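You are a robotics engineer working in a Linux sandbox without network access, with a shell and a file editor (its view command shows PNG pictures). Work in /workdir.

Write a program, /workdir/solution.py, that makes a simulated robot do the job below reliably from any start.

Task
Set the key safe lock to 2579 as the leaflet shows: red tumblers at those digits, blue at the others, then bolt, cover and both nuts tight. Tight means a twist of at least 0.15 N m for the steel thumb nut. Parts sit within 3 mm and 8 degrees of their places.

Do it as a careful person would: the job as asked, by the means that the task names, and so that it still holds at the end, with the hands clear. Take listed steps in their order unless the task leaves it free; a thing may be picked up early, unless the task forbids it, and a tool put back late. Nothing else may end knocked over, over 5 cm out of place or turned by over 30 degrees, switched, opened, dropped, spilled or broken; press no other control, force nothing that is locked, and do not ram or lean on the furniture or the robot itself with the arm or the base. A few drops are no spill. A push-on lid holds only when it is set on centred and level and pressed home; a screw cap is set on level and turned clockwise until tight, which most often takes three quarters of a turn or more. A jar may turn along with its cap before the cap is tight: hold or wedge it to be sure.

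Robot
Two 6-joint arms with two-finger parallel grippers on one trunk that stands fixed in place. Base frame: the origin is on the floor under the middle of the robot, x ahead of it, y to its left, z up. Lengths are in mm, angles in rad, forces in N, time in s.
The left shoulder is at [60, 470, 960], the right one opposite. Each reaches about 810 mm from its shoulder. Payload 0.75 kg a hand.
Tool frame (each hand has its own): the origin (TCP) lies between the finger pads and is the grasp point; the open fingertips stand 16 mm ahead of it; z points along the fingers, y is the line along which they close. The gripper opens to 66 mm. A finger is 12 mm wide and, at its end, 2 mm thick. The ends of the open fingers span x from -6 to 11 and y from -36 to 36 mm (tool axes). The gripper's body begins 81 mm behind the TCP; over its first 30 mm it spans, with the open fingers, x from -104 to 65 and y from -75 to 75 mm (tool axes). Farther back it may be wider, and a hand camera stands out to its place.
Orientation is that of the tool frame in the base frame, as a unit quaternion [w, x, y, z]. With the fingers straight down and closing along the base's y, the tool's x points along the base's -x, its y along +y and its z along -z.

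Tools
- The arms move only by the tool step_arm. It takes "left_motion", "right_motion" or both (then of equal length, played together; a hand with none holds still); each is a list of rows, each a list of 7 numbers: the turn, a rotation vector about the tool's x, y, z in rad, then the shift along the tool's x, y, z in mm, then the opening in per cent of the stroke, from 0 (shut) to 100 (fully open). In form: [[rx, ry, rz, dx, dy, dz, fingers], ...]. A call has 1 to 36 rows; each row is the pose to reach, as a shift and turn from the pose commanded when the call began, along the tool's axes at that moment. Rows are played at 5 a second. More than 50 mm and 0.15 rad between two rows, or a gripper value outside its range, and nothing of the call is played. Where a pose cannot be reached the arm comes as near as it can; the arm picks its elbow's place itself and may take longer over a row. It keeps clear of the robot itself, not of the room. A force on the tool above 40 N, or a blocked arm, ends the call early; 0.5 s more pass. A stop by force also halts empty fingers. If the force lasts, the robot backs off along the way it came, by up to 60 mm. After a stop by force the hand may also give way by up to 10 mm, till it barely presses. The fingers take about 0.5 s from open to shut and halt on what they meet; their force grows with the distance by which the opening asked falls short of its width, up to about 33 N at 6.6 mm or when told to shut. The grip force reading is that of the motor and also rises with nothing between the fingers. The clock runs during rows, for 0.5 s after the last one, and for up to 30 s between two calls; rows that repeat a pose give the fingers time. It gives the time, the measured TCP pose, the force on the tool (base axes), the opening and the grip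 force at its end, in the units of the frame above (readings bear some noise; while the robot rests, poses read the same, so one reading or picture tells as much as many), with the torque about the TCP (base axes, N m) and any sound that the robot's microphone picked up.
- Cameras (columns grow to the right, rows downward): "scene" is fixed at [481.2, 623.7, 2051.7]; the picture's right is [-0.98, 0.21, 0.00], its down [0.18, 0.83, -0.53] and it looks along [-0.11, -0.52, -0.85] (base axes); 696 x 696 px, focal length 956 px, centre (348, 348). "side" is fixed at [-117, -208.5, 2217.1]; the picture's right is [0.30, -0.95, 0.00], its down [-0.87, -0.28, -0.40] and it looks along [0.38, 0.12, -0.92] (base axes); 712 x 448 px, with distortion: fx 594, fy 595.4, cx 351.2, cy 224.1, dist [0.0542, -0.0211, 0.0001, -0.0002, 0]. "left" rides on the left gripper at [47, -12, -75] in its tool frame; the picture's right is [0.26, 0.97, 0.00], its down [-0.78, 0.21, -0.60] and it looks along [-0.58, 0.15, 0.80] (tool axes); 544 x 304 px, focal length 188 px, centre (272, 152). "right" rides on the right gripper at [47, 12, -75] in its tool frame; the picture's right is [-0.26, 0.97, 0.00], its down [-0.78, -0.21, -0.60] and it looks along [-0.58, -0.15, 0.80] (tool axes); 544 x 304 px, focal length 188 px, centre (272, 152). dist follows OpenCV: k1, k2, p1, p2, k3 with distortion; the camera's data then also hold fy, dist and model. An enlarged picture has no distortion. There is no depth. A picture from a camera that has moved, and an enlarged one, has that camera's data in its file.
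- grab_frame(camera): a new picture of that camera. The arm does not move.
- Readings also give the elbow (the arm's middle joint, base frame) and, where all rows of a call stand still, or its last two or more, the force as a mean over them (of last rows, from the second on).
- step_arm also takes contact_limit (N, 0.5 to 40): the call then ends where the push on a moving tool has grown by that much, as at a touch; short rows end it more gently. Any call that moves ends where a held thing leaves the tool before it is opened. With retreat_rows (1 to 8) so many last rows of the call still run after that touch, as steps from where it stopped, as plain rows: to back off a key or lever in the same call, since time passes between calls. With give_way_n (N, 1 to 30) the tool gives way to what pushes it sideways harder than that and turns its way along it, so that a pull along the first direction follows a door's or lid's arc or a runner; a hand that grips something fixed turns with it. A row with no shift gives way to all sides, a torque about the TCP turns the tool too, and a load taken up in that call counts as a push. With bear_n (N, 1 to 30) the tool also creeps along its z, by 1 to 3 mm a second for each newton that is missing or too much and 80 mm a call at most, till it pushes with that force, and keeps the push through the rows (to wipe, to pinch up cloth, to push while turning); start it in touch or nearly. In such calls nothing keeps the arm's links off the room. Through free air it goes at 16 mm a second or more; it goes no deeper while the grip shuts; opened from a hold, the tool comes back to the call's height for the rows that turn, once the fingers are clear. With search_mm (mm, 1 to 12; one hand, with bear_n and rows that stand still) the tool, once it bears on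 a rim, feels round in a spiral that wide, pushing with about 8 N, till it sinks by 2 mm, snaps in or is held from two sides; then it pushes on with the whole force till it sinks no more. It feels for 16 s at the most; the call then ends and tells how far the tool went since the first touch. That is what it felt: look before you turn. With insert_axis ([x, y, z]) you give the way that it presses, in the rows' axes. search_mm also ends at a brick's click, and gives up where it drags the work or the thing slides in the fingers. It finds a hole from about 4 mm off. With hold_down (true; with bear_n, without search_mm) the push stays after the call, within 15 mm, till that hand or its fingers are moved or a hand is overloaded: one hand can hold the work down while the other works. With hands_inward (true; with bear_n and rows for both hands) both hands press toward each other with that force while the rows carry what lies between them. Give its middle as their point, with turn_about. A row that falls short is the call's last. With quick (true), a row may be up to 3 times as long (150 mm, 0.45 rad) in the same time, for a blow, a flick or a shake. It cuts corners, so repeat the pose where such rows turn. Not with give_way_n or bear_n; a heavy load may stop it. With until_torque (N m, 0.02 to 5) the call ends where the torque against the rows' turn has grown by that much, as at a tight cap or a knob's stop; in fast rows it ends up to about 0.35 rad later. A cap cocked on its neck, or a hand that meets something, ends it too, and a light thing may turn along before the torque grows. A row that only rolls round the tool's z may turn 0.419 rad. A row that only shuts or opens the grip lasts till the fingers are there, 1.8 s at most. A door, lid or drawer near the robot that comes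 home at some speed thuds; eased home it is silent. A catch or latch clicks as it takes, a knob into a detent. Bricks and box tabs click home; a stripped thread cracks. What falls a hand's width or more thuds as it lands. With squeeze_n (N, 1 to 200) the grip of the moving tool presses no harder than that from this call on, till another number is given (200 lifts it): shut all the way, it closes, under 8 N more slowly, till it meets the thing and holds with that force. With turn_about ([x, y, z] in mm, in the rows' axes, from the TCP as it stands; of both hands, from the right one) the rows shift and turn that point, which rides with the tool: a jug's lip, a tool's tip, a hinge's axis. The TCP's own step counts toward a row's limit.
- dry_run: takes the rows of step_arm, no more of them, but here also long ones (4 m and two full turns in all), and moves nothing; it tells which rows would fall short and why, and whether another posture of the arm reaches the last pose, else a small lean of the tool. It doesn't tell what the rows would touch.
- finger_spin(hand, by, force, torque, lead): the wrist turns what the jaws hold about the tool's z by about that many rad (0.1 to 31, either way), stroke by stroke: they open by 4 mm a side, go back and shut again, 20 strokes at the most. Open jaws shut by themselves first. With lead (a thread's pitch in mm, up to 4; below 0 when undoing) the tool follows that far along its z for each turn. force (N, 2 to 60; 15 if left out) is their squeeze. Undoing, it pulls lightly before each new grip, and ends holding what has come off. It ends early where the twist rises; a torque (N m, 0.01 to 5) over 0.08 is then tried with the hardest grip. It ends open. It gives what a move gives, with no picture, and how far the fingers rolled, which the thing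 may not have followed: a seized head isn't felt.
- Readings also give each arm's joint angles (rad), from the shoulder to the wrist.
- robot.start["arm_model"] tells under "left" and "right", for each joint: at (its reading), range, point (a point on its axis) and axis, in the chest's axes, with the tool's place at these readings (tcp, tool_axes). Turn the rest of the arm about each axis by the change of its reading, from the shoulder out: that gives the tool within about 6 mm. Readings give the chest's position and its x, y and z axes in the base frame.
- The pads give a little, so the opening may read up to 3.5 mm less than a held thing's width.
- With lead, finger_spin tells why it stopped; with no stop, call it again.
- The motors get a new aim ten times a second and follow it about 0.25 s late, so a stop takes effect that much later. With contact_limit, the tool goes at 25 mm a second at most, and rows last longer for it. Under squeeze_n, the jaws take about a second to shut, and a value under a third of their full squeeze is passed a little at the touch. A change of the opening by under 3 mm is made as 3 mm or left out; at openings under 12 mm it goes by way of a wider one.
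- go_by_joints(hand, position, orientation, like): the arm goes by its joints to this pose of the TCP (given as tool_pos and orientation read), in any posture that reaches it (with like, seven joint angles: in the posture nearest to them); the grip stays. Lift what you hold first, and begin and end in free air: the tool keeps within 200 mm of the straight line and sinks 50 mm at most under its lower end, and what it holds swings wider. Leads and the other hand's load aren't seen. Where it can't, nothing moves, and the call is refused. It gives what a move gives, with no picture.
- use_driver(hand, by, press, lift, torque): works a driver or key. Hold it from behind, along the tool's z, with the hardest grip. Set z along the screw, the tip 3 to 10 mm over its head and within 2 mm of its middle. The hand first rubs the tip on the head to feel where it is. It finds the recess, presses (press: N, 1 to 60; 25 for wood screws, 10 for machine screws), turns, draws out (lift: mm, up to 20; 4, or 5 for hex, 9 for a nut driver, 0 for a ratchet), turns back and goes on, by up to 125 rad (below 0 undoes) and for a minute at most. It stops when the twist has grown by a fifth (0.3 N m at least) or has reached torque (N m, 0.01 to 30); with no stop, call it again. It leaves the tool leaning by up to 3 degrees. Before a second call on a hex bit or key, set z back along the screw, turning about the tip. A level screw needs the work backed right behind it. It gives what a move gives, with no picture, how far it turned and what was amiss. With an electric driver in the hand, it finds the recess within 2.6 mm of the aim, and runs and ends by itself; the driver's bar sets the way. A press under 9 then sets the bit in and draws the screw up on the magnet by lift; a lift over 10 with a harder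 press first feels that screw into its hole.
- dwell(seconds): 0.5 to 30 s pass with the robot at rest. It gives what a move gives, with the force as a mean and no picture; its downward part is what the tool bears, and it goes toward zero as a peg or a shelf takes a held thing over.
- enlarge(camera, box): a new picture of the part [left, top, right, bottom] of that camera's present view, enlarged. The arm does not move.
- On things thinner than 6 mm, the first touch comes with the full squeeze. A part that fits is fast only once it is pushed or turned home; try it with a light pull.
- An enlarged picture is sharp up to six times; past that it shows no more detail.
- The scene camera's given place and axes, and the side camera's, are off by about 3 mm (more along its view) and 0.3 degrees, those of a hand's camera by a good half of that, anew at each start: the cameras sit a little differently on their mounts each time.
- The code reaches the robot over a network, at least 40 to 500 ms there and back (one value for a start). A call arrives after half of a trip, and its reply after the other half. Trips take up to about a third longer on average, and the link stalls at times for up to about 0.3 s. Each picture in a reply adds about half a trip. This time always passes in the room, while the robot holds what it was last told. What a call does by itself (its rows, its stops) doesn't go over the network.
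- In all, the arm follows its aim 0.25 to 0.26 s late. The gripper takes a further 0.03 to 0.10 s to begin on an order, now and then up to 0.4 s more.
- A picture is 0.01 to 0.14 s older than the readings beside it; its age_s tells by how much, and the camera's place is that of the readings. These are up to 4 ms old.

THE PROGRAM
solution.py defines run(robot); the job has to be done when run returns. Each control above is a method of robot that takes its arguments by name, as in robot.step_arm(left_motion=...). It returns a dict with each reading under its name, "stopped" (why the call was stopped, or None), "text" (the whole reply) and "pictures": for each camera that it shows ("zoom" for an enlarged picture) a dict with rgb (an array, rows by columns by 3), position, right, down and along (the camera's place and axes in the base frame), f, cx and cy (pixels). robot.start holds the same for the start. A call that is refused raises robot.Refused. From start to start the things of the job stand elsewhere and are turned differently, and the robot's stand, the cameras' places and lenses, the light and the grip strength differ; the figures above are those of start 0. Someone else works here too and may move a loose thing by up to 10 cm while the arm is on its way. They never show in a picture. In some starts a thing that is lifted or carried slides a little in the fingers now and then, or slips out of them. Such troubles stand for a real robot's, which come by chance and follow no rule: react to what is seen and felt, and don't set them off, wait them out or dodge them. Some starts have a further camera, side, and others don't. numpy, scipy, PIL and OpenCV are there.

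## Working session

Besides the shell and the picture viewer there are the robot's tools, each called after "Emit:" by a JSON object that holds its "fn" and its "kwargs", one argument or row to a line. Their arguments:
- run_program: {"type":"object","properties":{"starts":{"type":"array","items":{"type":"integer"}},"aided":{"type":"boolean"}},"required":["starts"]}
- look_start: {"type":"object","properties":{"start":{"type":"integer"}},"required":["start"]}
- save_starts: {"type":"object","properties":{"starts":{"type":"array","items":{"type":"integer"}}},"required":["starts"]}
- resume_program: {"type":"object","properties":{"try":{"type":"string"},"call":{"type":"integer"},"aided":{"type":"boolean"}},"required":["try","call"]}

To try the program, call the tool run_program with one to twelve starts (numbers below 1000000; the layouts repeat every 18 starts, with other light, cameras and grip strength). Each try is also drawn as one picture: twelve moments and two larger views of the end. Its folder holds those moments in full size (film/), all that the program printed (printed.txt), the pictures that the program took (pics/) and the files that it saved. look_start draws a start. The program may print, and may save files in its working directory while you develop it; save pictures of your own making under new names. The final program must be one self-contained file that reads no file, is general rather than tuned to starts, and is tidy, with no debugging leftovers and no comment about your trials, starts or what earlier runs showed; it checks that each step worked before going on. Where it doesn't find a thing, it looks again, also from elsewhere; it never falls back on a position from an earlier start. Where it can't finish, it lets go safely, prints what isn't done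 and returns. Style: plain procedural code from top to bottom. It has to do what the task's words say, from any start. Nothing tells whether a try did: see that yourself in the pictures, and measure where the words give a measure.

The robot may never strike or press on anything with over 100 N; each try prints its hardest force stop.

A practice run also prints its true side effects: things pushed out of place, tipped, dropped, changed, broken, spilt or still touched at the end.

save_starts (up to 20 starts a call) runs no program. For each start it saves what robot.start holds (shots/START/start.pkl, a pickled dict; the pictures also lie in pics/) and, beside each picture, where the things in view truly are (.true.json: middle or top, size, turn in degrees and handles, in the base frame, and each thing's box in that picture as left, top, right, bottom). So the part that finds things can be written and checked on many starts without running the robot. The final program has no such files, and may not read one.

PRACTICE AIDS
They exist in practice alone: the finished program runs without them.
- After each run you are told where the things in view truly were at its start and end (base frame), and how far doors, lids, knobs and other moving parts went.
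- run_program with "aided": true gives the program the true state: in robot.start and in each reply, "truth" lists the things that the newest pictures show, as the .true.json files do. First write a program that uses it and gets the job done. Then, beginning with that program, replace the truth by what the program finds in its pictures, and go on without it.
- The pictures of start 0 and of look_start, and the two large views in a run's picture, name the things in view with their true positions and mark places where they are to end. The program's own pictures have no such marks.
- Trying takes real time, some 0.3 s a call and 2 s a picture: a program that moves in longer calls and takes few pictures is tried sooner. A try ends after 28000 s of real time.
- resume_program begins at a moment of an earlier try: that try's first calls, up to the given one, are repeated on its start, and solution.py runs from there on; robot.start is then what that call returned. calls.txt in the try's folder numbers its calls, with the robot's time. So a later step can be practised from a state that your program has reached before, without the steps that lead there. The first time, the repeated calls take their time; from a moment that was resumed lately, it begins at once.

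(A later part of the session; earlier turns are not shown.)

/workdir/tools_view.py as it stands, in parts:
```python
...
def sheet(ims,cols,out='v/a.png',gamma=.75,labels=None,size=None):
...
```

Emit:
{"fn": "run_program", "kwargs": {
  "starts": [85,89,94,113,21,43,45,50,52,55,56,69]
}}

```text
start 85: the program ran to its end; ended at 2796 s after 1593 calls; force stops 1, the hardest at 112 N; side effects: none; picture: runs/030_start85/film.png
truly, at the start (base frame, mm): blue tumbler middle [487.0, 96.0, 925.0], turned -90.0 degrees; red tumbler middle [487.0, 198.0, 925.0], turned -90.0 degrees; blue tumbler middle [381.0, 61.0, 919.0], turned -132.0 degrees; blue tumbler middle [364.0, 219.0, 919.0], turned -150.0 degrees; red tumbler middle [388.0, 24.0, 919.0], turned 175.0 degrees; blue tumbler middle [516.0, 23.0, 919.0], turned -80.0 degrees; red tumbler middle [546.0, 83.0, 919.0], turned 39.0 degrees; blue tumbler middle [467.0, 24.0, 919.0], turned -82.0 degrees; red tumbler middle [389.0, 111.0, 919.0], turned 180.0 degrees; blue tumbler middle [518.0, 165.0, 919.0], turned -93.0 degrees; brass latch bolt middle [397.0, -442.0, 919.0], turned 2.0 degrees; black lock cover middle [478.0, -301.0, 920.0], turned 82.0 degrees; steel thumb nut middle [386.0, -194.0, 912.0], turned -8.0 degrees; steel thumb nut middle [401.0, -364.0, 912.0], turned -43.0 degrees; key safe door middle [473.0, -96.0, 934.0], turned -90.0 degrees; tumbler block middle [463.0, 130.0, 912.0], turned -90.0 degrees
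truly, at the end (base frame, mm): blue tumbler middle [444.0, -40.0, 933.0], turned -86.0 degrees; red tumbler middle [449.0, -106.0, 933.0], turned -86.0 degrees; blue tumbler middle [482.0, -104.0, 933.0], turned -86.0 degrees; blue tumbler middle [450.0, -128.0, 933.0], turned -86.0 degrees; red tumbler middle [479.0, -60.0, 933.0], turned 94.0 degrees; blue tumbler middle [481.0, -81.0, 933.0], turned -86.0 degrees; red tumbler middle [484.0, -126.0, 933.0], turned 94.0 degrees; blue tumbler middle [478.0, -37.0, 933.0], turned -86.0 degrees; red tumbler middle [446.0, -62.0, 933.0], turned 94.0 degrees; blue tumbler middle [447.0, -84.0, 933.0], turned -86.0 degrees; brass latch bolt middle [470.0, -173.0, 933.0], turned 94.0 degrees; black lock cover middle [464.0, -83.0, 948.0], turned 94.0 degrees; steel thumb nut middle [460.0, -19.0, 959.0], turned 91.0 degrees; steel thumb nut middle [469.0, -146.0, 959.0], turned -32.0 degrees; rubber grommet middle [400.0, -483.0, 910.0], turned -90.0 degrees; rubber grommet middle [400.0, -528.0, 910.0], turned -90.0 degrees
truly, parts that move: guide book drawer slides from 0 (shut) to 275 (open) mm: 0 at the start, 0 to 0 on the way, 0 at the end
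The lock is set to 2579 and both nuts are tight.

start 89: the program ran to its end; ended at 2378 s after 1256 calls; force stops 0; side effects: none; picture: runs/030_start89/film.png
truly, at the start (base frame, mm): blue tumbler middle [487.0, 46.0, 925.0], turned -90.0 degrees; red tumbler middle [548.0, 139.0, 919.0], turned -149.0 degrees; blue tumbler middle [389.0, -50.0, 919.0], turned -163.0 degrees; blue tumbler middle [387.0, 150.0, 919.0], turned -154.0 degrees; red tumbler middle [380.0, 36.0, 919.0], turned 62.0 degrees; blue tumbler middle [543.0, 102.0, 919.0], turned -128.0 degrees; red tumbler middle [487.0, 12.0, 925.0], turned -90.0 degrees; blue tumbler middle [370.0, 70.0, 919.0], turned 44.0 degrees; red tumbler middle [412.0, 88.0, 919.0], turned -178.0 degrees; blue tumbler middle [487.0, 80.0, 925.0], turned -90.0 degrees; brass latch bolt middle [456.0, -457.0, 919.0], turned 25.0 degrees; black lock cover middle [508.0, -342.0, 920.0], turned -89.0 degrees; steel thumb nut middle [369.0, -286.0, 912.0], turned 71.0 degrees; steel thumb nut middle [384.0, -358.0, 912.0], turned 11.0 degrees; tumbler block middle [463.0, 80.0, 912.0], turned -90.0 degrees; key safe door middle [473.0, -146.0, 934.0], turned -90.0 degrees
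truly, at the end (base frame, mm): blue tumbler middle [488.0, -136.0, 933.0], turned -90.0 degrees; red tumbler middle [454.0, -158.0, 933.0], turned -90.0 degrees; blue tumbler middle [488.0, -92.0, 933.0], turned -90.0 degrees; blue tumbler middle [454.0, -136.0, 933.0], turned 90.0 degrees; red tumbler middle [488.0, -180.0, 933.0], turned -90.0 degrees; blue tumbler middle [454.0, -180.0, 933.0], turned 90.0 degrees; red tumbler middle [488.0, -114.0, 933.0], turned -90.0 degrees; blue tumbler middle [454.0, -92.0, 933.0], turned 92.0 degrees; red tumbler middle [454.0, -114.0, 933.0], turned 90.0 degrees; blue tumbler middle [488.0, -158.0, 933.0], turned 90.0 degrees; brass latch bolt middle [471.0, -226.0, 933.0], turned -90.0 degrees; black lock cover middle [471.0, -137.0, 948.0], turned 90.0 degrees; steel thumb nut middle [471.0, -72.0, 959.0], turned -129.0 degrees; steel thumb nut middle [471.0, -200.0, 959.0], turned -6.0 degrees; rubber grommet middle [400.0, -533.0, 910.0], turned -90.0 degrees; rubber grommet middle [400.0, -578.0, 910.0], turned -90.0 degrees
truly, parts that move: guide book drawer slides from 0 (shut) to 275 (open) mm: 0 at the start, 0 to 0 on the way, 0 at the end
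The lock is set to 2579 and both nuts are tight.

start 94: the program ran to its end; ended at 2056 s after 1102 calls; force stops 0; side effects: none; picture: runs/030_start94/film.png
truly, at the start (base frame, mm): blue tumbler middle [486.0, 122.0, 919.0], turned -111.0 degrees; red tumbler middle [467.0, 254.0, 911.0], turned 24.0 degrees; blue tumbler middle [329.0, 39.0, 919.0], turned 3.0 degrees; blue tumbler middle [336.0, 237.0, 919.0], turned -57.0 degrees; red tumbler middle [485.0, 74.0, 919.0], turned 12.0 degrees; blue tumbler middle [544.0, 275.0, 919.0], turned -38.0 degrees; red tumbler middle [344.0, 135.0, 919.0], turned -90.0 degrees; blue tumbler middle [381.0, 90.0, 919.0], turned 85.0 degrees; red tumbler middle [365.0, 243.0, 919.0], turned -4.0 degrees; blue tumbler middle [472.0, 151.0, 919.0], turned 141.0 degrees; brass latch bolt middle [331.0, -203.0, 919.0], turned -25.0 degrees; black lock cover middle [459.0, -289.0, 920.0], turned -91.0 degrees; steel thumb nut middle [395.0, -178.0, 912.0], turned 19.0 degrees; steel thumb nut middle [366.0, -306.0, 912.0], turned 118.0 degrees; tumbler block middle [413.0, 180.0, 912.0], turned -90.0 degrees; rubber grommet middle [350.0, -478.0, 910.0], turned -90.0 degrees
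truly, at the end (base frame, mm): blue tumbler middle [438.0, -59.0, 933.0], turned 89.0 degrees; red tumbler middle [404.0, -59.0, 933.0], turned 90.0 degrees; blue tumbler middle [438.0, -37.0, 933.0], turned 89.0 degrees; blue tumbler middle [404.0, -36.0, 933.0], turned -91.0 degrees; red tumbler middle [439.0, -15.0, 933.0], turned -91.0 degrees; blue tumbler middle [404.0, -80.0, 933.0], turned -91.0 degrees; red tumbler middle [438.0, -81.0, 933.0], turned 89.0 degrees; blue tumbler middle [439.0, 7.0, 933.0], turned 89.0 degrees; red tumbler middle [405.0, -14.0, 933.0], turned -91.0 degrees; blue tumbler middle [405.0, 7.0, 933.0], turned 90.0 degrees; brass latch bolt middle [421.0, -127.0, 933.0], turned 89.0 degrees; black lock cover middle [422.0, -37.0, 948.0], turned -90.0 degrees; steel thumb nut middle [422.0, 27.0, 959.0], turned 12.0 degrees; steel thumb nut middle [421.0, -101.0, 959.0], turned 105.0 degrees; rubber grommet middle [350.0, -478.0, 910.0], turned -90.0 degrees; rubber grommet middle [350.0, -523.0, 910.0], turned -90.0 degrees
truly, parts that move: guide book drawer slides from 0 (shut) to 275 (open) mm: 0 at the start, 0 to 0 on the way, 0 at the end
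The lock is set to 2579 and both nuts are tight.

start 113: the program ran to its end; ended at 2515 s after 1155 calls; force stops 0; side effects: none; picture: runs/030_start113/film.png
truly, at the start (base frame, mm): blue tumbler middle [533.0, 123.0, 919.0], turned 53.0 degrees; red tumbler middle [535.0, 279.0, 919.0], turned 75.0 degrees; blue tumbler middle [374.0, 90.0, 919.0], turned -25.0 degrees; blue tumbler middle [380.0, 316.0, 919.0], turned -94.0 degrees; red tumbler middle [378.0, 280.0, 919.0], turned -89.0 degrees; blue tumbler middle [539.0, 200.0, 919.0], turned 154.0 degrees; red tumbler middle [487.0, 162.0, 925.0], turned -90.0 degrees; blue tumbler middle [377.0, 127.0, 919.0], turned 166.0 degrees; red tumbler middle [385.0, 188.0, 919.0], turned 7.0 degrees; blue tumbler middle [533.0, 170.0, 919.0], turned 135.0 degrees; brass latch bolt middle [437.0, -304.0, 919.0], turned 38.0 degrees; black lock cover middle [513.0, -252.0, 920.0], turned 99.0 degrees; steel thumb nut middle [436.0, -249.0, 912.0], turned 146.0 degrees; steel thumb nut middle [448.0, -142.0, 912.0], turned 80.0 degrees; tumbler block middle [463.0, 230.0, 912.0], turned -90.0 degrees; key safe door middle [473.0, 4.0, 934.0], turned -90.0 degrees
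truly, at the end (base frame, mm): blue tumbler middle [491.0, 57.0, 933.0], turned 89.0 degrees; red tumbler middle [456.0, -8.0, 933.0], turned 88.0 degrees; blue tumbler middle [455.0, -30.0, 933.0], turned 88.0 degrees; red tumbler middle [457.0, 36.0, 933.0], turned -91.0 degrees; blue tumbler middle [457.0, 58.0, 933.0], turned 89.0 degrees; red tumbler middle [491.0, 36.0, 933.0], turned -91.0 degrees; blue tumbler middle [490.0, -9.0, 933.0], turned 88.0 degrees; red tumbler middle [489.0, -31.0, 933.0], turned -91.0 degrees; blue tumbler middle [490.0, 13.0, 933.0], turned -91.0 degrees; brass latch bolt middle [471.0, -76.0, 933.0], turned -92.0 degrees; black lock cover middle [474.0, 14.0, 948.0], turned 89.0 degrees; steel thumb nut middle [472.0, -50.0, 959.0], turned -122.0 degrees; steel thumb nut middle [475.0, 78.0, 959.0], turned 148.0 degrees; rubber grommet middle [400.0, -473.0, 910.0], turned -90.0 degrees; rubber grommet middle [400.0, -518.0, 910.0], turned -90.0 degrees; rubber grommet middle [400.0, -428.0, 910.0], turned -90.0 degrees
truly, parts that move: guide book drawer slides from 0 (shut) to 275 (open) mm: 0 at the start, 0 to 0 on the way, 0 at the end
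The lock is set to 2579 and both nuts are tight.

start 21: the program ran to its end; ended at 2039 s after 1050 calls; force stops 0; side effects: none; picture: runs/030_start21/film.png
truly, at the start (base frame, mm): blue tumbler middle [347.0, 28.0, 919.0], turned 0.0 degrees; red tumbler middle [420.0, 141.0, 919.0], turned 171.0 degrees; blue tumbler middle [289.0, -31.0, 919.0], turned -149.0 degrees; blue tumbler middle [318.0, 223.0, 925.0], turned -85.0 degrees; red tumbler middle [274.0, 136.0, 919.0], turned -116.0 degrees; blue tumbler middle [424.0, 105.0, 919.0], turned 96.0 degrees; red tumbler middle [418.0, 69.0, 919.0], turned 177.0 degrees; blue tumbler middle [306.0, 16.0, 919.0], turned 92.0 degrees; red tumbler middle [320.0, 189.0, 925.0], turned -85.0 degrees; blue tumbler middle [371.0, 159.0, 925.0], turned -85.0 degrees; brass latch bolt middle [298.0, -363.0, 919.0], turned 133.0 degrees; black lock cover middle [390.0, -307.0, 920.0], turned -86.0 degrees; steel thumb nut middle [283.0, -190.0, 912.0], turned -100.0 degrees; steel thumb nut middle [304.0, -312.0, 912.0], turned -2.0 degrees; key safe door middle [373.0, -96.0, 934.0], turned -90.0 degrees; tumbler block middle [347.0, 157.0, 912.0], turned -85.0 degrees
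truly, at the end (base frame, mm): blue tumbler middle [356.0, -129.0, 933.0], turned -89.0 degrees; red tumbler middle [390.0, -128.0, 933.0], turned 91.0 degrees; blue tumbler middle [389.0, -40.0, 933.0], turned 91.0 degrees; blue tumbler middle [356.0, -85.0, 933.0], turned -89.0 degrees; red tumbler middle [355.0, -63.0, 933.0], turned -89.0 degrees; blue tumbler middle [390.0, -106.0, 933.0], turned 91.0 degrees; red tumbler middle [389.0, -62.0, 933.0], turned 91.0 degrees; blue tumbler middle [389.0, -84.0, 933.0], turned -89.0 degrees; red tumbler middle [356.0, -107.0, 933.0], turned 91.0 degrees; blue tumbler middle [355.0, -41.0, 933.0], turned -89.0 degrees; brass latch bolt middle [374.0, -174.0, 933.0], turned -89.0 degrees; black lock cover middle [373.0, -85.0, 948.0], turned -89.0 degrees; steel thumb nut middle [372.0, -20.0, 959.0], turned 137.0 degrees; steel thumb nut middle [373.0, -148.0, 959.0], turned 122.0 degrees; rubber grommet middle [300.0, -483.0, 910.0], turned -90.0 degrees; rubber grommet middle [300.0, -528.0, 910.0], turned -90.0 degrees
truly, parts that move: guide book drawer slides from 0 (shut) to 275 (open) mm: 0 at the start, 0 to 0 on the way, 0 at the end
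The lock is set to 2579 and both nuts are tight.

start 43: the program ran to its end; ended at 2050 s after 1048 calls; force stops 0; side effects: none; picture: runs/030_start43/film.png
truly, at the start (base frame, mm): blue tumbler middle [448.0, 61.0, 919.0], turned 70.0 degrees; red tumbler middle [528.0, 197.0, 919.0], turned 173.0 degrees; blue tumbler middle [283.0, -12.0, 919.0], turned 157.0 degrees; blue tumbler middle [324.0, 198.0, 919.0], turned -55.0 degrees; red tumbler middle [298.0, 161.0, 919.0], turned 74.0 degrees; blue tumbler middle [471.0, 176.0, 919.0], turned 135.0 degrees; red tumbler middle [387.0, 12.0, 925.0], turned -90.0 degrees; blue tumbler middle [294.0, 85.0, 919.0], turned 158.0 degrees; red tumbler middle [317.0, 257.0, 919.0], turned -130.0 degrees; blue tumbler middle [387.0, 80.0, 925.0], turned -90.0 degrees; brass latch bolt middle [324.0, -363.0, 919.0], turned -21.0 degrees; black lock cover middle [404.0, -391.0, 920.0], turned -97.0 degrees; steel thumb nut middle [289.0, -180.0, 912.0], turned -33.0 degrees; steel thumb nut middle [291.0, -277.0, 912.0], turned -44.0 degrees; key safe door middle [373.0, -146.0, 934.0], turned -90.0 degrees; tumbler block middle [363.0, 80.0, 912.0], turned -90.0 degrees
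truly, at the end (base frame, mm): blue tumbler middle [390.0, -135.0, 933.0], turned 90.0 degrees; red tumbler middle [356.0, -112.0, 933.0], turned -91.0 degrees; blue tumbler middle [390.0, -91.0, 933.0], turned -91.0 degrees; blue tumbler middle [355.0, -178.0, 933.0], turned -91.0 degrees; red tumbler middle [389.0, -179.0, 933.0], turned -91.0 degrees; blue tumbler middle [356.0, -134.0, 933.0], turned 89.0 degrees; red tumbler middle [390.0, -113.0, 933.0], turned 89.0 degrees; blue tumbler middle [356.0, -90.0, 933.0], turned 89.0 degrees; red tumbler middle [355.0, -156.0, 933.0], turned 89.0 degrees; blue tumbler middle [389.0, -157.0, 933.0], turned -90.0 degrees; brass latch bolt middle [372.0, -224.0, 933.0], turned 89.0 degrees; black lock cover middle [374.0, -134.0, 948.0], turned -90.0 degrees; steel thumb nut middle [374.0, -70.0, 959.0], turned -69.0 degrees; steel thumb nut middle [372.0, -198.0, 959.0], turned -60.0 degrees; rubber grommet middle [300.0, -533.0, 910.0], turned -90.0 degrees; red push cap middle [353.0, -533.0, 911.0], turned -90.0 degrees
truly, parts that move: guide book drawer slides from 0 (shut) to 275 (open) mm: 0 at the start, 0 to 0 on the way, 0 at the end
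The lock is set to 2579 and both nuts are tight.

start 45: the program ran to its end; ended at 3095 s after 2123 calls; force stops 0; side effects: none; picture: runs/030_start45/film.png
truly, at the start (base frame, mm): blue tumbler middle [387.0, -4.0, 925.0], turned -90.0 degrees; red tumbler middle [516.0, 51.0, 919.0], turned 98.0 degrees; blue tumbler middle [281.0, -9.0, 919.0], turned -6.0 degrees; blue tumbler middle [285.0, 160.0, 919.0], turned -59.0 degrees; red tumbler middle [339.0, 30.0, 925.0], turned -90.0 degrees; blue tumbler middle [277.0, 130.0, 919.0], turned 51.0 degrees; red tumbler middle [286.0, -108.0, 919.0], turned 179.0 degrees; blue tumbler middle [274.0, 41.0, 919.0], turned 103.0 degrees; red tumbler middle [450.0, 74.0, 919.0], turned -90.0 degrees; blue tumbler middle [387.0, 30.0, 925.0], turned -90.0 degrees; brass latch bolt middle [274.0, -429.0, 919.0], turned -95.0 degrees; black lock cover middle [337.0, -453.0, 920.0], turned -91.0 degrees; steel thumb nut middle [422.0, -325.0, 912.0], turned 5.0 degrees; steel thumb nut middle [348.0, -333.0, 912.0], turned 39.0 degrees; key safe door middle [373.0, -196.0, 934.0], turned -90.0 degrees; tumbler block middle [363.0, 30.0, 912.0], turned -90.0 degrees
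truly, at the end (base frame, mm): blue tumbler middle [389.0, -152.0, 933.0], turned -91.0 degrees; red tumbler middle [354.0, -217.0, 933.0], turned 89.0 degrees; blue tumbler middle [388.0, -196.0, 933.0], turned -90.0 degrees; blue tumbler middle [354.0, -239.0, 933.0], turned 89.0 degrees; red tumbler middle [387.0, -239.0, 933.0], turned 89.0 degrees; blue tumbler middle [354.0, -196.0, 933.0], turned 89.0 degrees; red tumbler middle [388.0, -174.0, 933.0], turned -91.0 degrees; blue tumbler middle [354.0, -152.0, 933.0], turned 89.0 degrees; red tumbler middle [354.0, -174.0, 933.0], turned 89.0 degrees; blue tumbler middle [388.0, -217.0, 933.0], turned 90.0 degrees; brass latch bolt middle [370.0, -285.0, 933.0], turned -91.0 degrees; black lock cover middle [374.0, -199.0, 950.0], turned -91.0 degrees; steel thumb nut middle [372.0, -131.0, 962.0], turned -153.0 degrees; steel thumb nut middle [370.0, -259.0, 962.0], turned -18.0 degrees; rubber grommet middle [300.0, -583.0, 910.0], turned -90.0 degrees; red push cap middle [353.0, -583.0, 911.0], turned -90.0 degrees
truly, parts that move: guide book drawer slides from 0 (shut) to 275 (open) mm: 0 at the start, 0 to 0 on the way, 0 at the end
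The lock is set to 2579 and both nuts are tight.

start 50: the program ran to its end; ended at 2030 s after 969 calls; force stops 0; side effects: none; picture: runs/030_start50/film.png
truly, at the start (base frame, mm): blue tumbler middle [437.0, 46.0, 925.0], turned -90.0 degrees; red tumbler middle [514.0, 181.0, 919.0], turned -48.0 degrees; blue tumbler middle [319.0, -67.0, 919.0], turned -163.0 degrees; blue tumbler middle [327.0, 38.0, 919.0], turned -166.0 degrees; red tumbler middle [332.0, 74.0, 919.0], turned -10.0 degrees; blue tumbler middle [382.0, 208.0, 919.0], turned -64.0 degrees; red tumbler middle [331.0, -127.0, 919.0], turned 14.0 degrees; blue tumbler middle [389.0, 46.0, 925.0], turned -90.0 degrees; red tumbler middle [335.0, 129.0, 919.0], turned -92.0 degrees; blue tumbler middle [481.0, 14.0, 919.0], turned 25.0 degrees; brass latch bolt middle [387.0, -287.0, 919.0], turned 144.0 degrees; black lock cover middle [455.0, -369.0, 920.0], turned -88.0 degrees; steel thumb nut middle [341.0, -189.0, 912.0], turned 75.0 degrees; steel thumb nut middle [389.0, -336.0, 912.0], turned -154.0 degrees; tumbler block middle [413.0, 80.0, 912.0], turned -90.0 degrees; key safe door middle [423.0, -146.0, 934.0], turned -90.0 degrees
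truly, at the end (base frame, mm): blue tumbler middle [440.0, -157.0, 933.0], turned -91.0 degrees; red tumbler middle [405.0, -157.0, 933.0], turned 89.0 degrees; blue tumbler middle [440.0, -135.0, 933.0], turned -91.0 degrees; blue tumbler middle [406.0, -135.0, 933.0], turned 89.0 degrees; red tumbler middle [439.0, -179.0, 933.0], turned 89.0 degrees; red tumbler middle [440.0, -113.0, 933.0], turned 89.0 degrees; blue tumbler middle [406.0, -91.0, 933.0], turned -91.0 degrees; red tumbler middle [406.0, -113.0, 933.0], turned -91.0 degrees; blue tumbler middle [440.0, -91.0, 933.0], turned 89.0 degrees; brass latch bolt middle [422.0, -225.0, 933.0], turned -91.0 degrees; black lock cover middle [423.0, -135.0, 948.0], turned 90.0 degrees; steel thumb nut middle [424.0, -71.0, 959.0], turned 54.0 degrees; steel thumb nut middle [422.0, -199.0, 959.0], turned 98.0 degrees; rubber grommet middle [350.0, -533.0, 910.0], turned -90.0 degrees; rubber grommet middle [350.0, -578.0, 910.0], turned -90.0 degrees; red push cap middle [403.0, -533.0, 911.0], turned -90.0 degrees
truly, parts that move: guide book drawer slides from 0 (shut) to 275 (open) mm: 0 at the start, 0 to 0 on the way, 0 at the end
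The lock is set to 2579 and both nuts are tight.

start 52: the program ran to its end; ended at 1882 s after 1016 calls; force stops 0; side effects: none; picture: runs/030_start52/film.png
truly, at the start (base frame, mm): blue tumbler middle [381.0, 77.0, 925.0], turned -92.0 degrees; red tumbler middle [439.0, 20.0, 919.0], turned -177.0 degrees; blue tumbler middle [290.0, 9.0, 919.0], turned -83.0 degrees; blue tumbler middle [337.0, 180.0, 925.0], turned -92.0 degrees; red tumbler middle [335.0, 112.0, 925.0], turned -92.0 degrees; blue tumbler middle [435.0, 163.0, 919.0], turned -97.0 degrees; red tumbler middle [422.0, -15.0, 919.0], turned 84.0 degrees; blue tumbler middle [333.0, 78.0, 925.0], turned -92.0 degrees; red tumbler middle [336.0, 146.0, 925.0], turned -92.0 degrees; blue tumbler middle [382.0, 111.0, 925.0], turned -92.0 degrees; brass latch bolt middle [356.0, -458.0, 919.0], turned -94.0 degrees; black lock cover middle [511.0, -403.0, 920.0], turned -179.0 degrees; steel thumb nut middle [297.0, -299.0, 912.0], turned -122.0 degrees; steel thumb nut middle [316.0, -411.0, 912.0], turned -161.0 degrees; tumbler block middle [359.0, 112.0, 912.0], turned -92.0 degrees; key safe door middle [373.0, -146.0, 934.0], turned -90.0 degrees
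truly, at the end (base frame, mm): blue tumbler middle [390.0, -136.0, 933.0], turned -90.0 degrees; red tumbler middle [390.0, -180.0, 933.0], turned -90.0 degrees; blue tumbler middle [390.0, -92.0, 933.0], turned 90.0 degrees; blue tumbler middle [356.0, -180.0, 933.0], turned 90.0 degrees; red tumbler middle [356.0, -114.0, 933.0], turned 90.0 degrees; blue tumbler middle [356.0, -136.0, 933.0], turned -90.0 degrees; blue tumbler middle [390.0, -158.0, 933.0], turned -90.0 degrees; red tumbler middle [356.0, -158.0, 933.0], turned 90.0 degrees; blue tumbler middle [356.0, -92.0, 933.0], turned -90.0 degrees; brass latch bolt middle [373.0, -226.0, 933.0], turned -90.0 degrees; black lock cover middle [373.0, -135.0, 948.0], turned -90.0 degrees; steel thumb nut middle [373.0, -72.0, 959.0], turned -45.0 degrees; steel thumb nut middle [373.0, -200.0, 959.0], turned 161.0 degrees; rubber grommet middle [300.0, -533.0, 910.0], turned -90.0 degrees; red push cap middle [353.0, -533.0, 911.0], turned -90.0 degrees; rubber grommet middle [300.0, -578.0, 910.0], turned -90.0 degrees
truly, parts that move: guide book drawer slides from 0 (shut) to 275 (open) mm: 0 at the start, 0 to 0 on the way, 0 at the end
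The lock is set to 2579 and both nuts are tight.

start 55: the program ran to its end; ended at 1856 s after 998 calls; force stops 0; side effects: none; picture: runs/030_start55/film.png
truly, at the start (base frame, mm): blue tumbler middle [439.0, -53.0, 919.0], turned -64.0 degrees; red tumbler middle [460.0, 100.0, 919.0], turned 131.0 degrees; blue tumbler middle [359.0, -68.0, 919.0], turned 0.0 degrees; blue tumbler middle [316.0, 157.0, 919.0], turned -126.0 degrees; red tumbler middle [339.0, 30.0, 925.0], turned -90.0 degrees; blue tumbler middle [549.0, 87.0, 919.0], turned -103.0 degrees; red tumbler middle [387.0, -38.0, 925.0], turned -90.0 degrees; blue tumbler middle [288.0, 3.0, 919.0], turned -153.0 degrees; red tumbler middle [287.0, 131.0, 919.0], turned 142.0 degrees; blue tumbler middle [438.0, 20.0, 919.0], turned -111.0 degrees; brass latch bolt middle [297.0, -489.0, 919.0], turned -67.0 degrees; black lock cover middle [369.0, -445.0, 920.0], turned -85.0 degrees; steel thumb nut middle [292.0, -228.0, 912.0], turned 114.0 degrees; steel thumb nut middle [274.0, -407.0, 912.0], turned -175.0 degrees; key safe door middle [373.0, -196.0, 934.0], turned -90.0 degrees; tumbler block middle [363.0, 30.0, 912.0], turned -90.0 degrees
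truly, at the end (base frame, mm): blue tumbler middle [389.0, -184.0, 933.0], turned 90.0 degrees; red tumbler middle [355.0, -205.0, 933.0], turned -90.0 degrees; blue tumbler middle [390.0, -140.0, 933.0], turned 90.0 degrees; blue tumbler middle [355.0, -227.0, 933.0], turned 90.0 degrees; red tumbler middle [389.0, -227.0, 933.0], turned 90.0 degrees; blue tumbler middle [355.0, -183.0, 933.0], turned -90.0 degrees; red tumbler middle [389.0, -162.0, 933.0], turned 90.0 degrees; blue tumbler middle [356.0, -139.0, 933.0], turned -91.0 degrees; red tumbler middle [355.0, -161.0, 933.0], turned -91.0 degrees; blue tumbler middle [389.0, -205.0, 933.0], turned -90.0 degrees; brass latch bolt middle [371.0, -274.0, 933.0], turned 90.0 degrees; black lock cover middle [373.0, -183.0, 948.0], turned -90.0 degrees; steel thumb nut middle [373.0, -119.0, 959.0], turned 94.0 degrees; steel thumb nut middle [372.0, -247.0, 959.0], turned 140.0 degrees; rubber grommet middle [300.0, -583.0, 910.0], turned -90.0 degrees; red push cap middle [353.0, -583.0, 911.0], turned -90.0 degrees
truly, parts that move: guide book drawer slides from 0 (shut) to 275 (open) mm: 0 at the start, 0 to 0 on the way, 0 at the end
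The lock is set to 2579 and both nuts are tight.

start 56: the program ran to its end; ended at 2073 s after 952 calls; force stops 0; side effects: none; picture: runs/030_start56/film.png
truly, at the start (base frame, mm): blue tumbler middle [384.0, 26.0, 919.0], turned 131.0 degrees; red tumbler middle [511.0, 179.0, 919.0], turned 162.0 degrees; blue tumbler middle [274.0, -34.0, 919.0], turned 43.0 degrees; blue tumbler middle [339.0, 198.0, 925.0], turned -90.0 degrees; red tumbler middle [296.0, 106.0, 919.0], turned -134.0 degrees; blue tumbler middle [439.0, 116.0, 919.0], turned -165.0 degrees; red tumbler middle [304.0, -15.0, 919.0], turned -36.0 degrees; blue tumbler middle [289.0, 51.0, 919.0], turned 64.0 degrees; red tumbler middle [277.0, 223.0, 919.0], turned -135.0 degrees; blue tumbler middle [444.0, 163.0, 919.0], turned -68.0 degrees; brass latch bolt middle [342.0, -320.0, 919.0], turned -169.0 degrees; black lock cover middle [452.0, -386.0, 920.0], turned -16.0 degrees; steel thumb nut middle [343.0, -240.0, 912.0], turned -106.0 degrees; steel thumb nut middle [287.0, -260.0, 912.0], turned 6.0 degrees; key safe door middle [373.0, -96.0, 934.0], turned -90.0 degrees; tumbler block middle [363.0, 130.0, 912.0], turned -90.0 degrees
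truly, at the end (base frame, mm): blue tumbler middle [389.0, -42.0, 933.0], turned -91.0 degrees; red tumbler middle [354.0, -63.0, 933.0], turned -91.0 degrees; blue tumbler middle [388.0, -86.0, 933.0], turned 89.0 degrees; blue tumbler middle [353.0, -129.0, 933.0], turned 89.0 degrees; red tumbler middle [387.0, -130.0, 933.0], turned 89.0 degrees; blue tumbler middle [355.0, -41.0, 933.0], turned -90.0 degrees; red tumbler middle [389.0, -64.0, 933.0], turned 89.0 degrees; blue tumbler middle [388.0, -108.0, 933.0], turned 89.0 degrees; red tumbler middle [354.0, -107.0, 933.0], turned 89.0 degrees; blue tumbler middle [354.0, -85.0, 933.0], turned -91.0 degrees; brass latch bolt middle [369.0, -175.0, 933.0], turned -91.0 degrees; black lock cover middle [372.0, -86.0, 948.0], turned -91.0 degrees; steel thumb nut middle [372.0, -21.0, 959.0], turned -92.0 degrees; steel thumb nut middle [370.0, -149.0, 959.0], turned 65.0 degrees; rubber grommet middle [300.0, -483.0, 910.0], turned -90.0 degrees; rubber grommet middle [300.0, -528.0, 910.0], turned -90.0 degrees
truly, parts that move: guide book drawer slides from 0 (shut) to 275 (open) mm: 0 at the start, 0 to 0 on the way, 0 at the end
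The lock is set to 2579 and both nuts are tight.

start 69: the program ran to its end; ended at 1660 s after 993 calls; force stops 0; side effects: none; picture: runs/030_start69/film.png
truly, at the start (base frame, mm): blue tumbler middle [491.0, -154.0, 919.0], turned 56.0 degrees; red tumbler middle [557.0, 47.0, 919.0], turned 38.0 degrees; blue tumbler middle [336.0, -88.0, 919.0], turned -61.0 degrees; blue tumbler middle [372.0, 83.0, 919.0], turned 105.0 degrees; red tumbler middle [345.0, -20.0, 919.0], turned 28.0 degrees; blue tumbler middle [523.0, 4.0, 919.0], turned 35.0 degrees; red tumbler middle [338.0, -136.0, 919.0], turned -84.0 degrees; blue tumbler middle [335.0, -49.0, 919.0], turned -148.0 degrees; red tumbler middle [338.0, 19.0, 919.0], turned 79.0 degrees; blue tumbler middle [437.0, -70.0, 925.0], turned -90.0 degrees; brass latch bolt middle [348.0, -561.0, 919.0], turned 21.0 degrees; black lock cover middle [473.0, -545.0, 920.0], turned -85.0 degrees; steel thumb nut middle [348.0, -375.0, 912.0], turned 131.0 degrees; steel thumb nut middle [351.0, -446.0, 912.0], turned -47.0 degrees; key safe door middle [423.0, -296.0, 934.0], turned -90.0 degrees; key safe leaflet middle [623.0, -275.0, 1038.0], turned -90.0 degrees
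truly, at the end (base frame, mm): blue tumbler middle [443.0, -242.0, 933.0], turned 90.0 degrees; red tumbler middle [408.0, -307.0, 933.0], turned 89.0 degrees; blue tumbler middle [442.0, -308.0, 933.0], turned 89.0 degrees; blue tumbler middle [408.0, -329.0, 933.0], turned -91.0 degrees; red tumbler middle [441.0, -330.0, 933.0], turned 89.0 degrees; blue tumbler middle [408.0, -285.0, 933.0], turned 88.0 degrees; red tumbler middle [442.0, -264.0, 933.0], turned -91.0 degrees; blue tumbler middle [409.0, -241.0, 933.0], turned 89.0 degrees; red tumbler middle [408.0, -264.0, 933.0], turned -91.0 degrees; blue tumbler middle [442.0, -286.0, 933.0], turned 89.0 degrees; brass latch bolt middle [424.0, -376.0, 933.0], turned 89.0 degrees; black lock cover middle [424.0, -285.0, 948.0], turned -91.0 degrees; steel thumb nut middle [426.0, -221.0, 959.0], turned 94.0 degrees; steel thumb nut middle [424.0, -349.0, 959.0], turned -110.0 degrees; rubber grommet middle [350.0, -683.0, 910.0], turned -90.0 degrees; key safe door middle [425.0, -296.0, 934.0], turned -91.0 degrees
truly, parts that move: guide book drawer slides from 0 (shut) to 275 (open) mm: 0 at the start, 0 to 0 on the way, 0 at the end
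The lock is set to 2579 and both nuts are tight.
```

```bash
cd /workdir && ls runs/030_start85 | head; ls runs/030_start85/pics | wc -l; head -5 runs/030_start85/calls.txt; grep -n -i -E "force|stop" runs/030_start85/calls.txt | head -30; cat runs/030_start85/printed.txt; grep -c . runs/030_start45/calls.txt
```

```text
calls.txt
film
film.png
pics
printed.txt
solution.py
496
1 4.3 s step_arm
2 6.2 s step_arm
3 10.5 s step_arm
4 10.7 s grab_frame
5 12.3 s enlarge
The lock is set to 2579 and both nuts are tight.
2123
```

View /workdir/runs/030_start45/film.png

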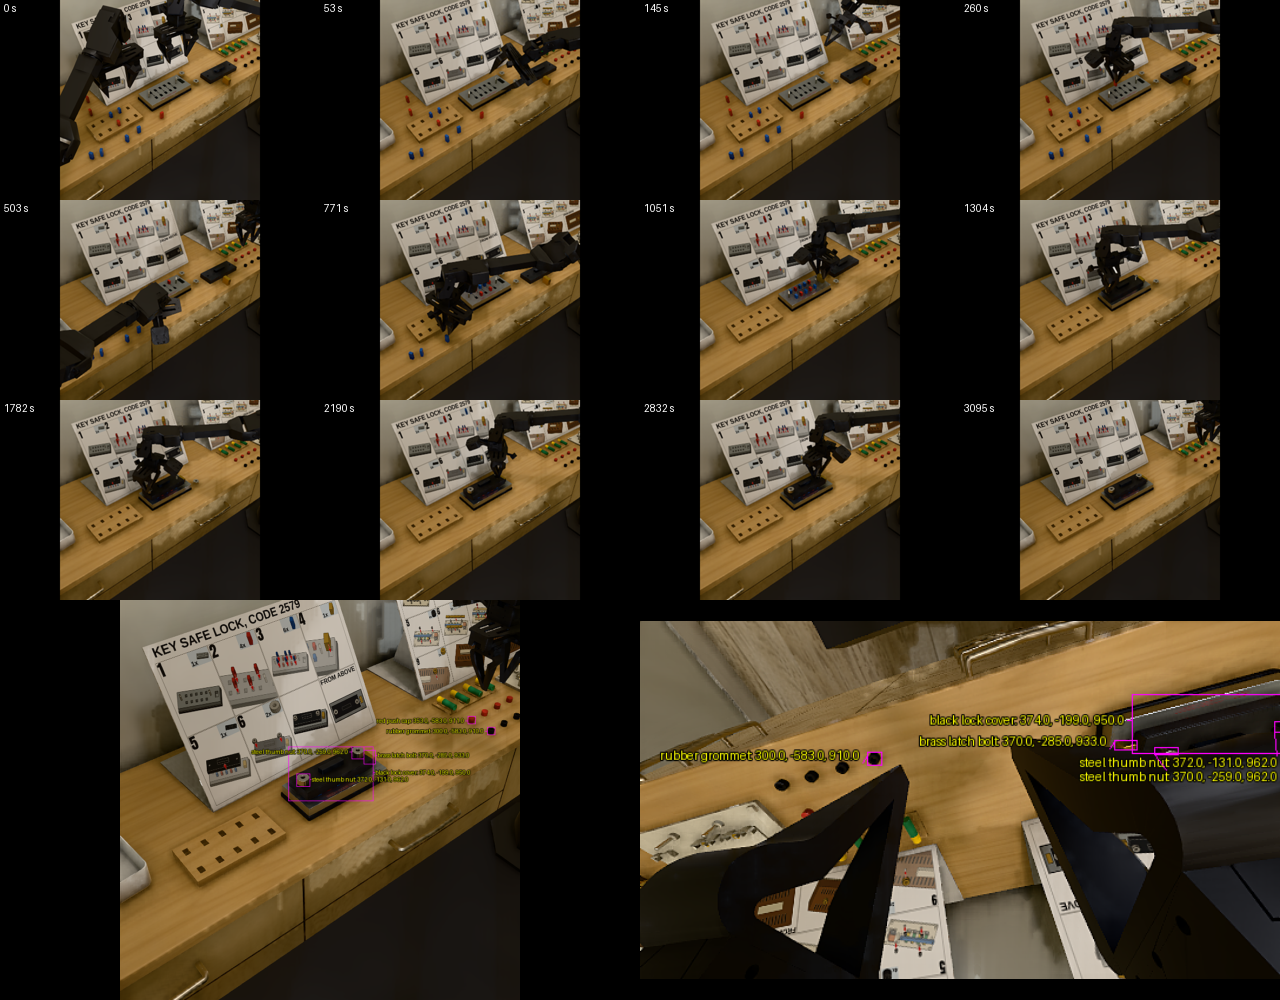

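```bash
cd /workdir && ls runs/030_start45/pics | head -8; ls runs/030_start45/pics | wc -l; awk '$2>1040 && $2<1330' runs/030_start45/calls.txt | awk '{printf "%s:%s:%s ", $1,$2,substr($4,1,2)}'; echo; cat runs/030_start45/pics/$(ls runs/030_start45/pics | grep json | tail -1) | head -40; cat tools_view.py
```

```text
000_left.json
000_left.png
000_right.json
000_right.png
000_scene.json
000_scene.png
000_side.json
000_side.png
690
542:1040.3:st 543:1043.1:st 544:1043.3:en 545:1043.8:en 546:1045.4:st 547:1046.8:st 548:1048.1:st 549:1050.6:st 550:1052.0:st 551:1054.5:st 552:1057.1:st 553:1059.9:st 554:1060.1:en 555:1060.5:en 556:1063.9:st 557:1066.7:st 558:1069.4:st 559:1072.2:st 560:1074.9:st 561:1075.1:en 562:1075.5:en 563:1077.2:st 564:1078.5:st 565:1079.8:st 566:1080.7:st 567:1081.7:st 568:1082.6:st 569:1083.6:st 570:1084.5:st 571:1085.4:st 572:1086.4:st 573:1087.3:st 574:1088.3:st 575:1089.7:st 576:1092.0:st 577:1093.5:st 578:1093.7:en 579:1094.3:en 580:1096.4:st 581:1099.2:st 582:1099.3:en 583:1104.2:st 584:1107.9:st 585:1108.1:en 586:1116.4:st 587:1119.2:st 588:1119.4:en 589:1123.7:st 590:1125.1:st 591:1125.3:en 592:1127.0:st 593:1130.0:st 594:1130.2:en 595:1135.1:st 596:1136.2:st 597:1136.4:en 598:1141.3:st 599:1141.5:en 600:1146.5:st 601:1151.2:st 602:1153.6:st 603:1153.8:en 604:1160.2:st 605:1160.4:en 606:1165.4:st 607:1168.9:st 608:1169.2:en 609:1174.8:st 610:1175.1:en 611:1179.2:st 612:1180.5:st 613:1180.7:en 614:1182.5:st 615:1185.7:st 616:1188.4:st 617:1189.8:st 618:1191.2:st 619:1192.1:st 620:1193.1:st 621:1194.4:st 622:1196.8:st 623:1200.2:st 624:1200.4:en 625:1203.6:st 626:1206.4:st 627:1209.2:st 628:1212.0:st 629:1212.2:en 630:1213.7:st 631:1215.0:st 632:1216.5:st 633:1218.0:st 634:1219.1:st 635:1220.0:st 636:1221.0:st 637:1221.9:st 638:1222.8:st 639:1224.2:st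 640:1226.5:st 641:1227.8:st 642:1228.0:en 643:1228.6:en 644:1235.5:st 645:1236.6:st 646:1236.9:en 647:1238.8:st 648:1241.9:st 649:1244.6:st 650:1247.4:st 651:1248.9:st 652:1250.2:st 653:1251.4:st 654:1252.4:st 655:1253.7:st 656:1256.0:st 657:1260.8:st 658:1261.8:st 659:1262.0:en 660:1262.5:en 661:1265.8:st 662:1268.6:st 663:1268.9:en 664:1269.3:en 665:1272.3:st 666:1275.1:st 667:1275.3:en 668:1275.7:en 669:1278.8:st 670:1279.0:en 671:1279.4:en 672:1282.5:st 673:1285.2:st 674:1288.0:st 675:1288.2:en 676:1288.8:en 677:1290.5:st 678:1291.8:st 679:1292.8:st 680:1293.7:st 681:1294.6:st 682:1295.5:st 683:1296.5:st 684:1297.4:st 685:1298.4:st 686:1303.7:st 687:1304.8:st 688:1306.0:st 689:1306.9:st 690:1308.3:st 691:1309.4:st 692:1314.2:st 693:1314.5:en 694:1317.1:st 695:1320.4:st 696:1323.2:st 697:1325.9:st 698:1327.2:st 699:1328.6:st 700:1329.8:st 
{"position": [422.3, -109.1, 1054.3], "right": [0.2596, -0.965, 0.0393], "down": [-0.7973, -0.1911, 0.5724], "along": [-0.5449, -0.18, -0.819], "f": 462.5, "cx": 263.2, "cy": 215.5, "age_s": 0.038}import pickle,sys,numpy as np,cv2
from PIL import Image
def sheet(ims,cols,out='v/a.png',gamma=.75,labels=None,size=None):
    if size: ims=[cv2.resize(i,size,interpolation=cv2.INTER_AREA) for i in ims]
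    H=max(i.shape[0] for i in ims);W=max(i.shape[1] for i in ims)
    rows=(len(ims)+cols-1)//cols
    c=np.zeros((rows*H,cols*W,3),np.uint8)
    for k,i in enumerate(ims):
        i=np.ascontiguousarray((255*(i/255.)**gamma).astype(np.uint8))
        if labels: cv2.putText(i,str(labels[k]),(4,16),0,.55,(255,255,0),1,cv2.LINE_AA)
        c[k//cols*H:k//cols*H+i.shape[0],k%cols*W:k%cols*W+i.shape[1]]=i
    Image.fromarray(c).save(out)
def proj(p,X):
    d=np.array(X,float)-p['position']
    return np.stack([p['cx']+p['f']*(d@p['right'])/(d@p['along']),p['cy']+p['f']*(d@p['down'])/(d@p['along'])],-1)
def unproj(p,uv,z):
    uv=np.array(uv,float)
    d=p['along']+((uv[...,:1]-p['cx'])*p['right']+(uv[...,1:]-p['cy'])*p['down'])/p['f']
    return p['position']+d*((z-p['position'][2])/d[...,2:])
def rect(p,c,z,hx,hy,s=8):
    # image: columns = -y, rows = -x
    ys=c[1]+hy-(np.arange(int(2*hy*s))+.5)/s; xs=c[0]+hx-(np.arange(int(2*hx*s))+.5)/s
    X=np.stack(np.broadcast_arrays(xs[:,None],ys[None,:],z),-1)
    uv=(proj(p,X)-.5).astype(np.float32)
    return cv2.remap(p['rgb'],uv[...,0],uv[...,1],cv2.INTER_CUBIC)
```

```bash
cd /workdir && ls runs/030_start45/film runs/030_start85/film; ls runs/030_start45/pics | tail -30 | tr '\n' ' '; echo; ls runs/030_start85/pics | tail -30 | tr '\n' ' '; awk '{print $4}' runs/030_start85/calls.txt | sort | uniq -c; awk 'NF>4' runs/030_start85/calls.txt | head
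```

```text
runs/030_start45/film:
00_0s.png
01_53s.png
02_145s.png
03_260s.png
04_503s.png
05_771s.png
06_1051s.png
07_1304s.png
08_1782s.png
09_2190s.png
10_2832s.png
11_3095s.png

runs/030_start85/film:
00_0s.png
01_45s.png
02_142s.png
03_256s.png
04_403s.png
05_625s.png
06_957s.png
07_1180s.png
08_1455s.png
09_1790s.png
10_2439s.png
11_2796s.png
889_zoom.json 889_zoom.png 895_zoom.json 895_zoom.png 901_zoom.json 901_zoom.png 910_zoom.json 910_zoom.png 916_zoom.json 916_zoom.png 922_zoom.json 922_zoom.png 934_zoom.json 934_zoom.png 940_zoom.json 940_zoom.png 954_zoom.json 954_zoom.png 960_zoom.json 960_zoom.png 966_zoom.json 966_zoom.png 973_zoom.json 973_zoom.png 983_zoom.json 983_zoom.png 989_zoom.json 989_zoom.png 995_zoom.json 995_zoom.png 
863_zoom.json 863_zoom.png 864_zoom.json 864_zoom.png 873_zoom.json 873_zoom.png 874_zoom.json 874_zoom.png 879_zoom.json 879_zoom.png 880_zoom.json 880_zoom.png 899_zoom.json 899_zoom.png 915_zoom.json 915_zoom.png 933_zoom.json 933_zoom.png 944_zoom.json 944_zoom.png 960_zoom.json 960_zoom.png 975_zoom.json 975_zoom.png 984_zoom.json 984_zoom.png 992_zoom.json 992_zoom.png 995_zoom.json 995_zoom.png     243 enlarge
      1 grab_frame
   1349 step_arm
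```

```bash
cd /workdir && cat > pics.py <<'E'
import sys,glob,os,numpy as np
from PIL import Image
from tools_view import sheet
run=sys.argv[1]; ims=[];L=[]
for n in sys.argv[2:]:
    f=glob.glob(f'runs/{run}/pics/{int(n):03d}_*.png')
    if f: ims.append(np.array(Image.open(f[0]).convert('RGB'))); L.append(n)
sheet(ims,3,labels=L,gamma=.55)
E
python pics.py 030_start45 610 613 624 629 642 643 659 660 693
```

```text
(no output)
```

View /workdir/v/a.png

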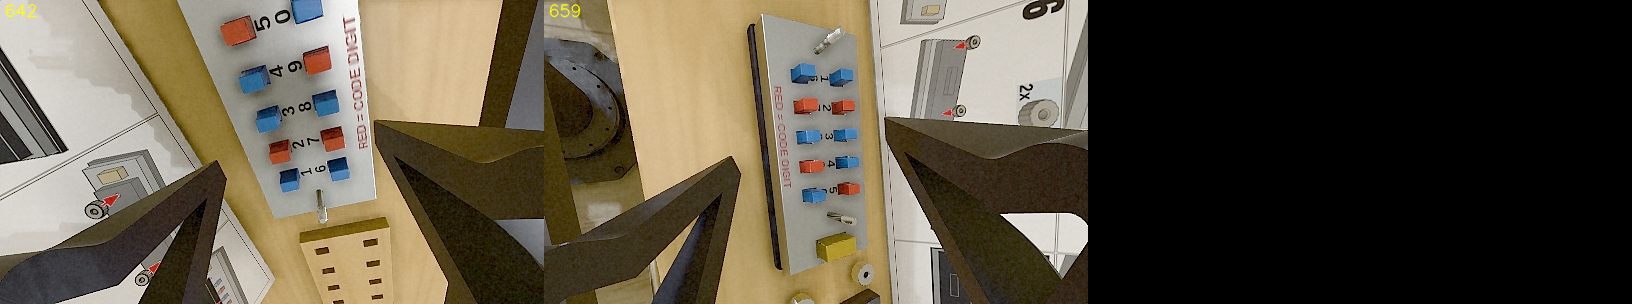

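```bash
cd /workdir && ls runs/030_start45/pics | grep png | sed 's/_.*//' | sort -n | tr '\n' ' '; echo; grep -n -E "enlarge|grab" runs/030_start45/calls.txt | wc -l;  grep -E "enlarge|grab" runs/030_start45/calls.txt | awk '{printf "%s ",$1}'
```

```text
000 000 000 000 005 006 010 014 018 021 023 029 032 033 040 046 048 051 057 059 064 068 071 073 076 078 081 083 088 093 098 101 107 120 121 125 126 138 139 144 157 158 163 164 176 177 181 194 213 225 226 231 232 243 244 249 263 282 293 294 299 300 314 315 318 328 329 334 335 351 352 357 369 370 374 375 391 392 396 406 407 412 413 428 429 433 447 448 456 457 472 473 477 480 490 491 494 495 505 506 511 524 541 554 555 557 558 569 570 574 585 586 596 597 607 608 614 615 631 632 635 639 642 645 648 651 653 657 659 663 665 668 679 684 697 698 702 715 716 719 720 723 724 726 727 731 732 750 761 778 796 804 810 816 822 828 834 841 847 853 859 865 871 877 883 889 895 901 910 916 922 934 940 954 960 966 973 983 989 995 1001 1007 1019 1025 1031 1038 1044 1050 1056 1062 1068 1074 1083 1089 1095 1101 1113 1120 1126 1132 1138 1148 1158 1164 1176 1182 1189 1195 1201 1207 1213 1222 1228 1234 1240 1246 1256 1262 1269 1275 1281 1287 1293 1299 1305 1314 1320 1333 1346 1357 1370 1381 1397 1398 1402 1412 1413 1418 1419 1422 1423 1442 1460 1469 1486 1494 1504 1510 1516 1522 1528 1534 1543 1549 1555 1564 1570 1576 1582 1588 1594 1605 1611 1617 1625 1631 1641 1647 1653 1659 1665 1671 1677 1683 1689 1698 1704 1710 1716 1723 1728 1734 1740 1749 1755 1761 1771 1777 1783 1789 1799 1805 1815 1821 1827 1833 1840 1849 1855 1865 1871 1877 1883 1894 1900 1906 1912 1922 1928 1934 1942 1951 1957 1964 1970 1979 1985 1991 1997 2003 2009 2015 2021 2030 2036 2042 2048 2054 2063 2069 2075 2081 2087 2096 2103 2109 2115 2121 2127 2137 2150 2163 2176 2192 2193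 
341
4 5 8 11 14 16 18 22 24 25 30 34 36 38 42 44 48 51 53 55 57 59 61 63 67 71 75 77 82 93 94 98 99 110 111 115 127 128 132 133 144 145 149 161 178 189 190 195 196 206 207 212 225 242 253 254 258 259 273 274 277 286 287 292 293 308 309 314 325 326 330 331 346 347 351 361 362 366 367 382 383 387 400 401 409 410 424 425 429 432 441 442 445 446 456 457 462 474 490 503 504 506 507 518 519 522 533 534 544 545 554 555 561 562 578 579 582 585 588 591 594 597 599 603 605 608 610 613 624 629 642 643 646 659 660 663 664 667 668 670 671 675 676 693 704 721 738 746 752 758 764 770 776 782 788 794 800 806 812 818 824 830 836 842 850 856 862 874 880 894 900 906 912 922 928 934 940 946 958 964 970 976 982 988 994 1000 1006 1012 1021 1027 1033 1039 1051 1057 1063 1069 1075 1085 1095 1101 1113 1119 1125 1131 1137 1143 1149 1158 1164 1170 1176 1182 1192 1198 1204 1210 1216 1222 1228 1234 1240 1249 1255 1268 1281 1291 1304 1315 1331 1332 1336 1346 1347 1352 1353 1356 1357 1375 1393 1402 1419 1426 1436 1442 1448 1454 1460 1466 1475 1481 1487 1496 1502 1508 1514 1520 1526 1536 1542 1548 1556 1562 1572 1578 1584 1590 1596 1602 1608 1614 1620 1629 1635 1641 1647 1653 1658 1664 1670 1679 1685 1691 1701 1707 1713 1719 1729 1735 1745 1751 1757 1763 1769 1778 1784 1794 1800 1806 1812 1823 1829 1835 1841 1851 1857 1863 1871 1880 1886 1892 1898 1907 1913 1919 1925 1931 1937 1943 1949 1958 1964 1970 1976 1982 1991 1997 2003 2009 2015 2024 2030 2036 2042 2048 2054 2064 2077 2090 2103 2119 2120 
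```

```bash
cd /workdir && cat > pics.py <<'E'
import sys,glob,os,numpy as np
from PIL import Image
from tools_view import sheet
def table(run):
    P=sorted((f for f in glob.glob(f'runs/{run}/pics/*.png') if not os.path.basename(f).startswith('000')),key=lambda f:int(os.path.basename(f).split('_')[0]))
    C=[l.split() for l in open(f'runs/{run}/calls.txt') if 'enlarge' in l or 'grab' in l]
    return {int(c[0]):(f,float(c[1])) for c,f in zip(C,P)}
if __name__=='__main__':
    run=sys.argv[1]; T=table(run); ims=[];L=[]
    for n in sys.argv[2:]:
        f,t=T[int(n)]; ims.append(np.array(Image.open(f).convert('RGB'))); L.append(f'{n} {t:.0f}s')
    sheet(ims,3,labels=L,gamma=.55)
E
python pics.py 030_start45 610 613 624 629 642 643 659 660 693
```

```text
(no output)
```

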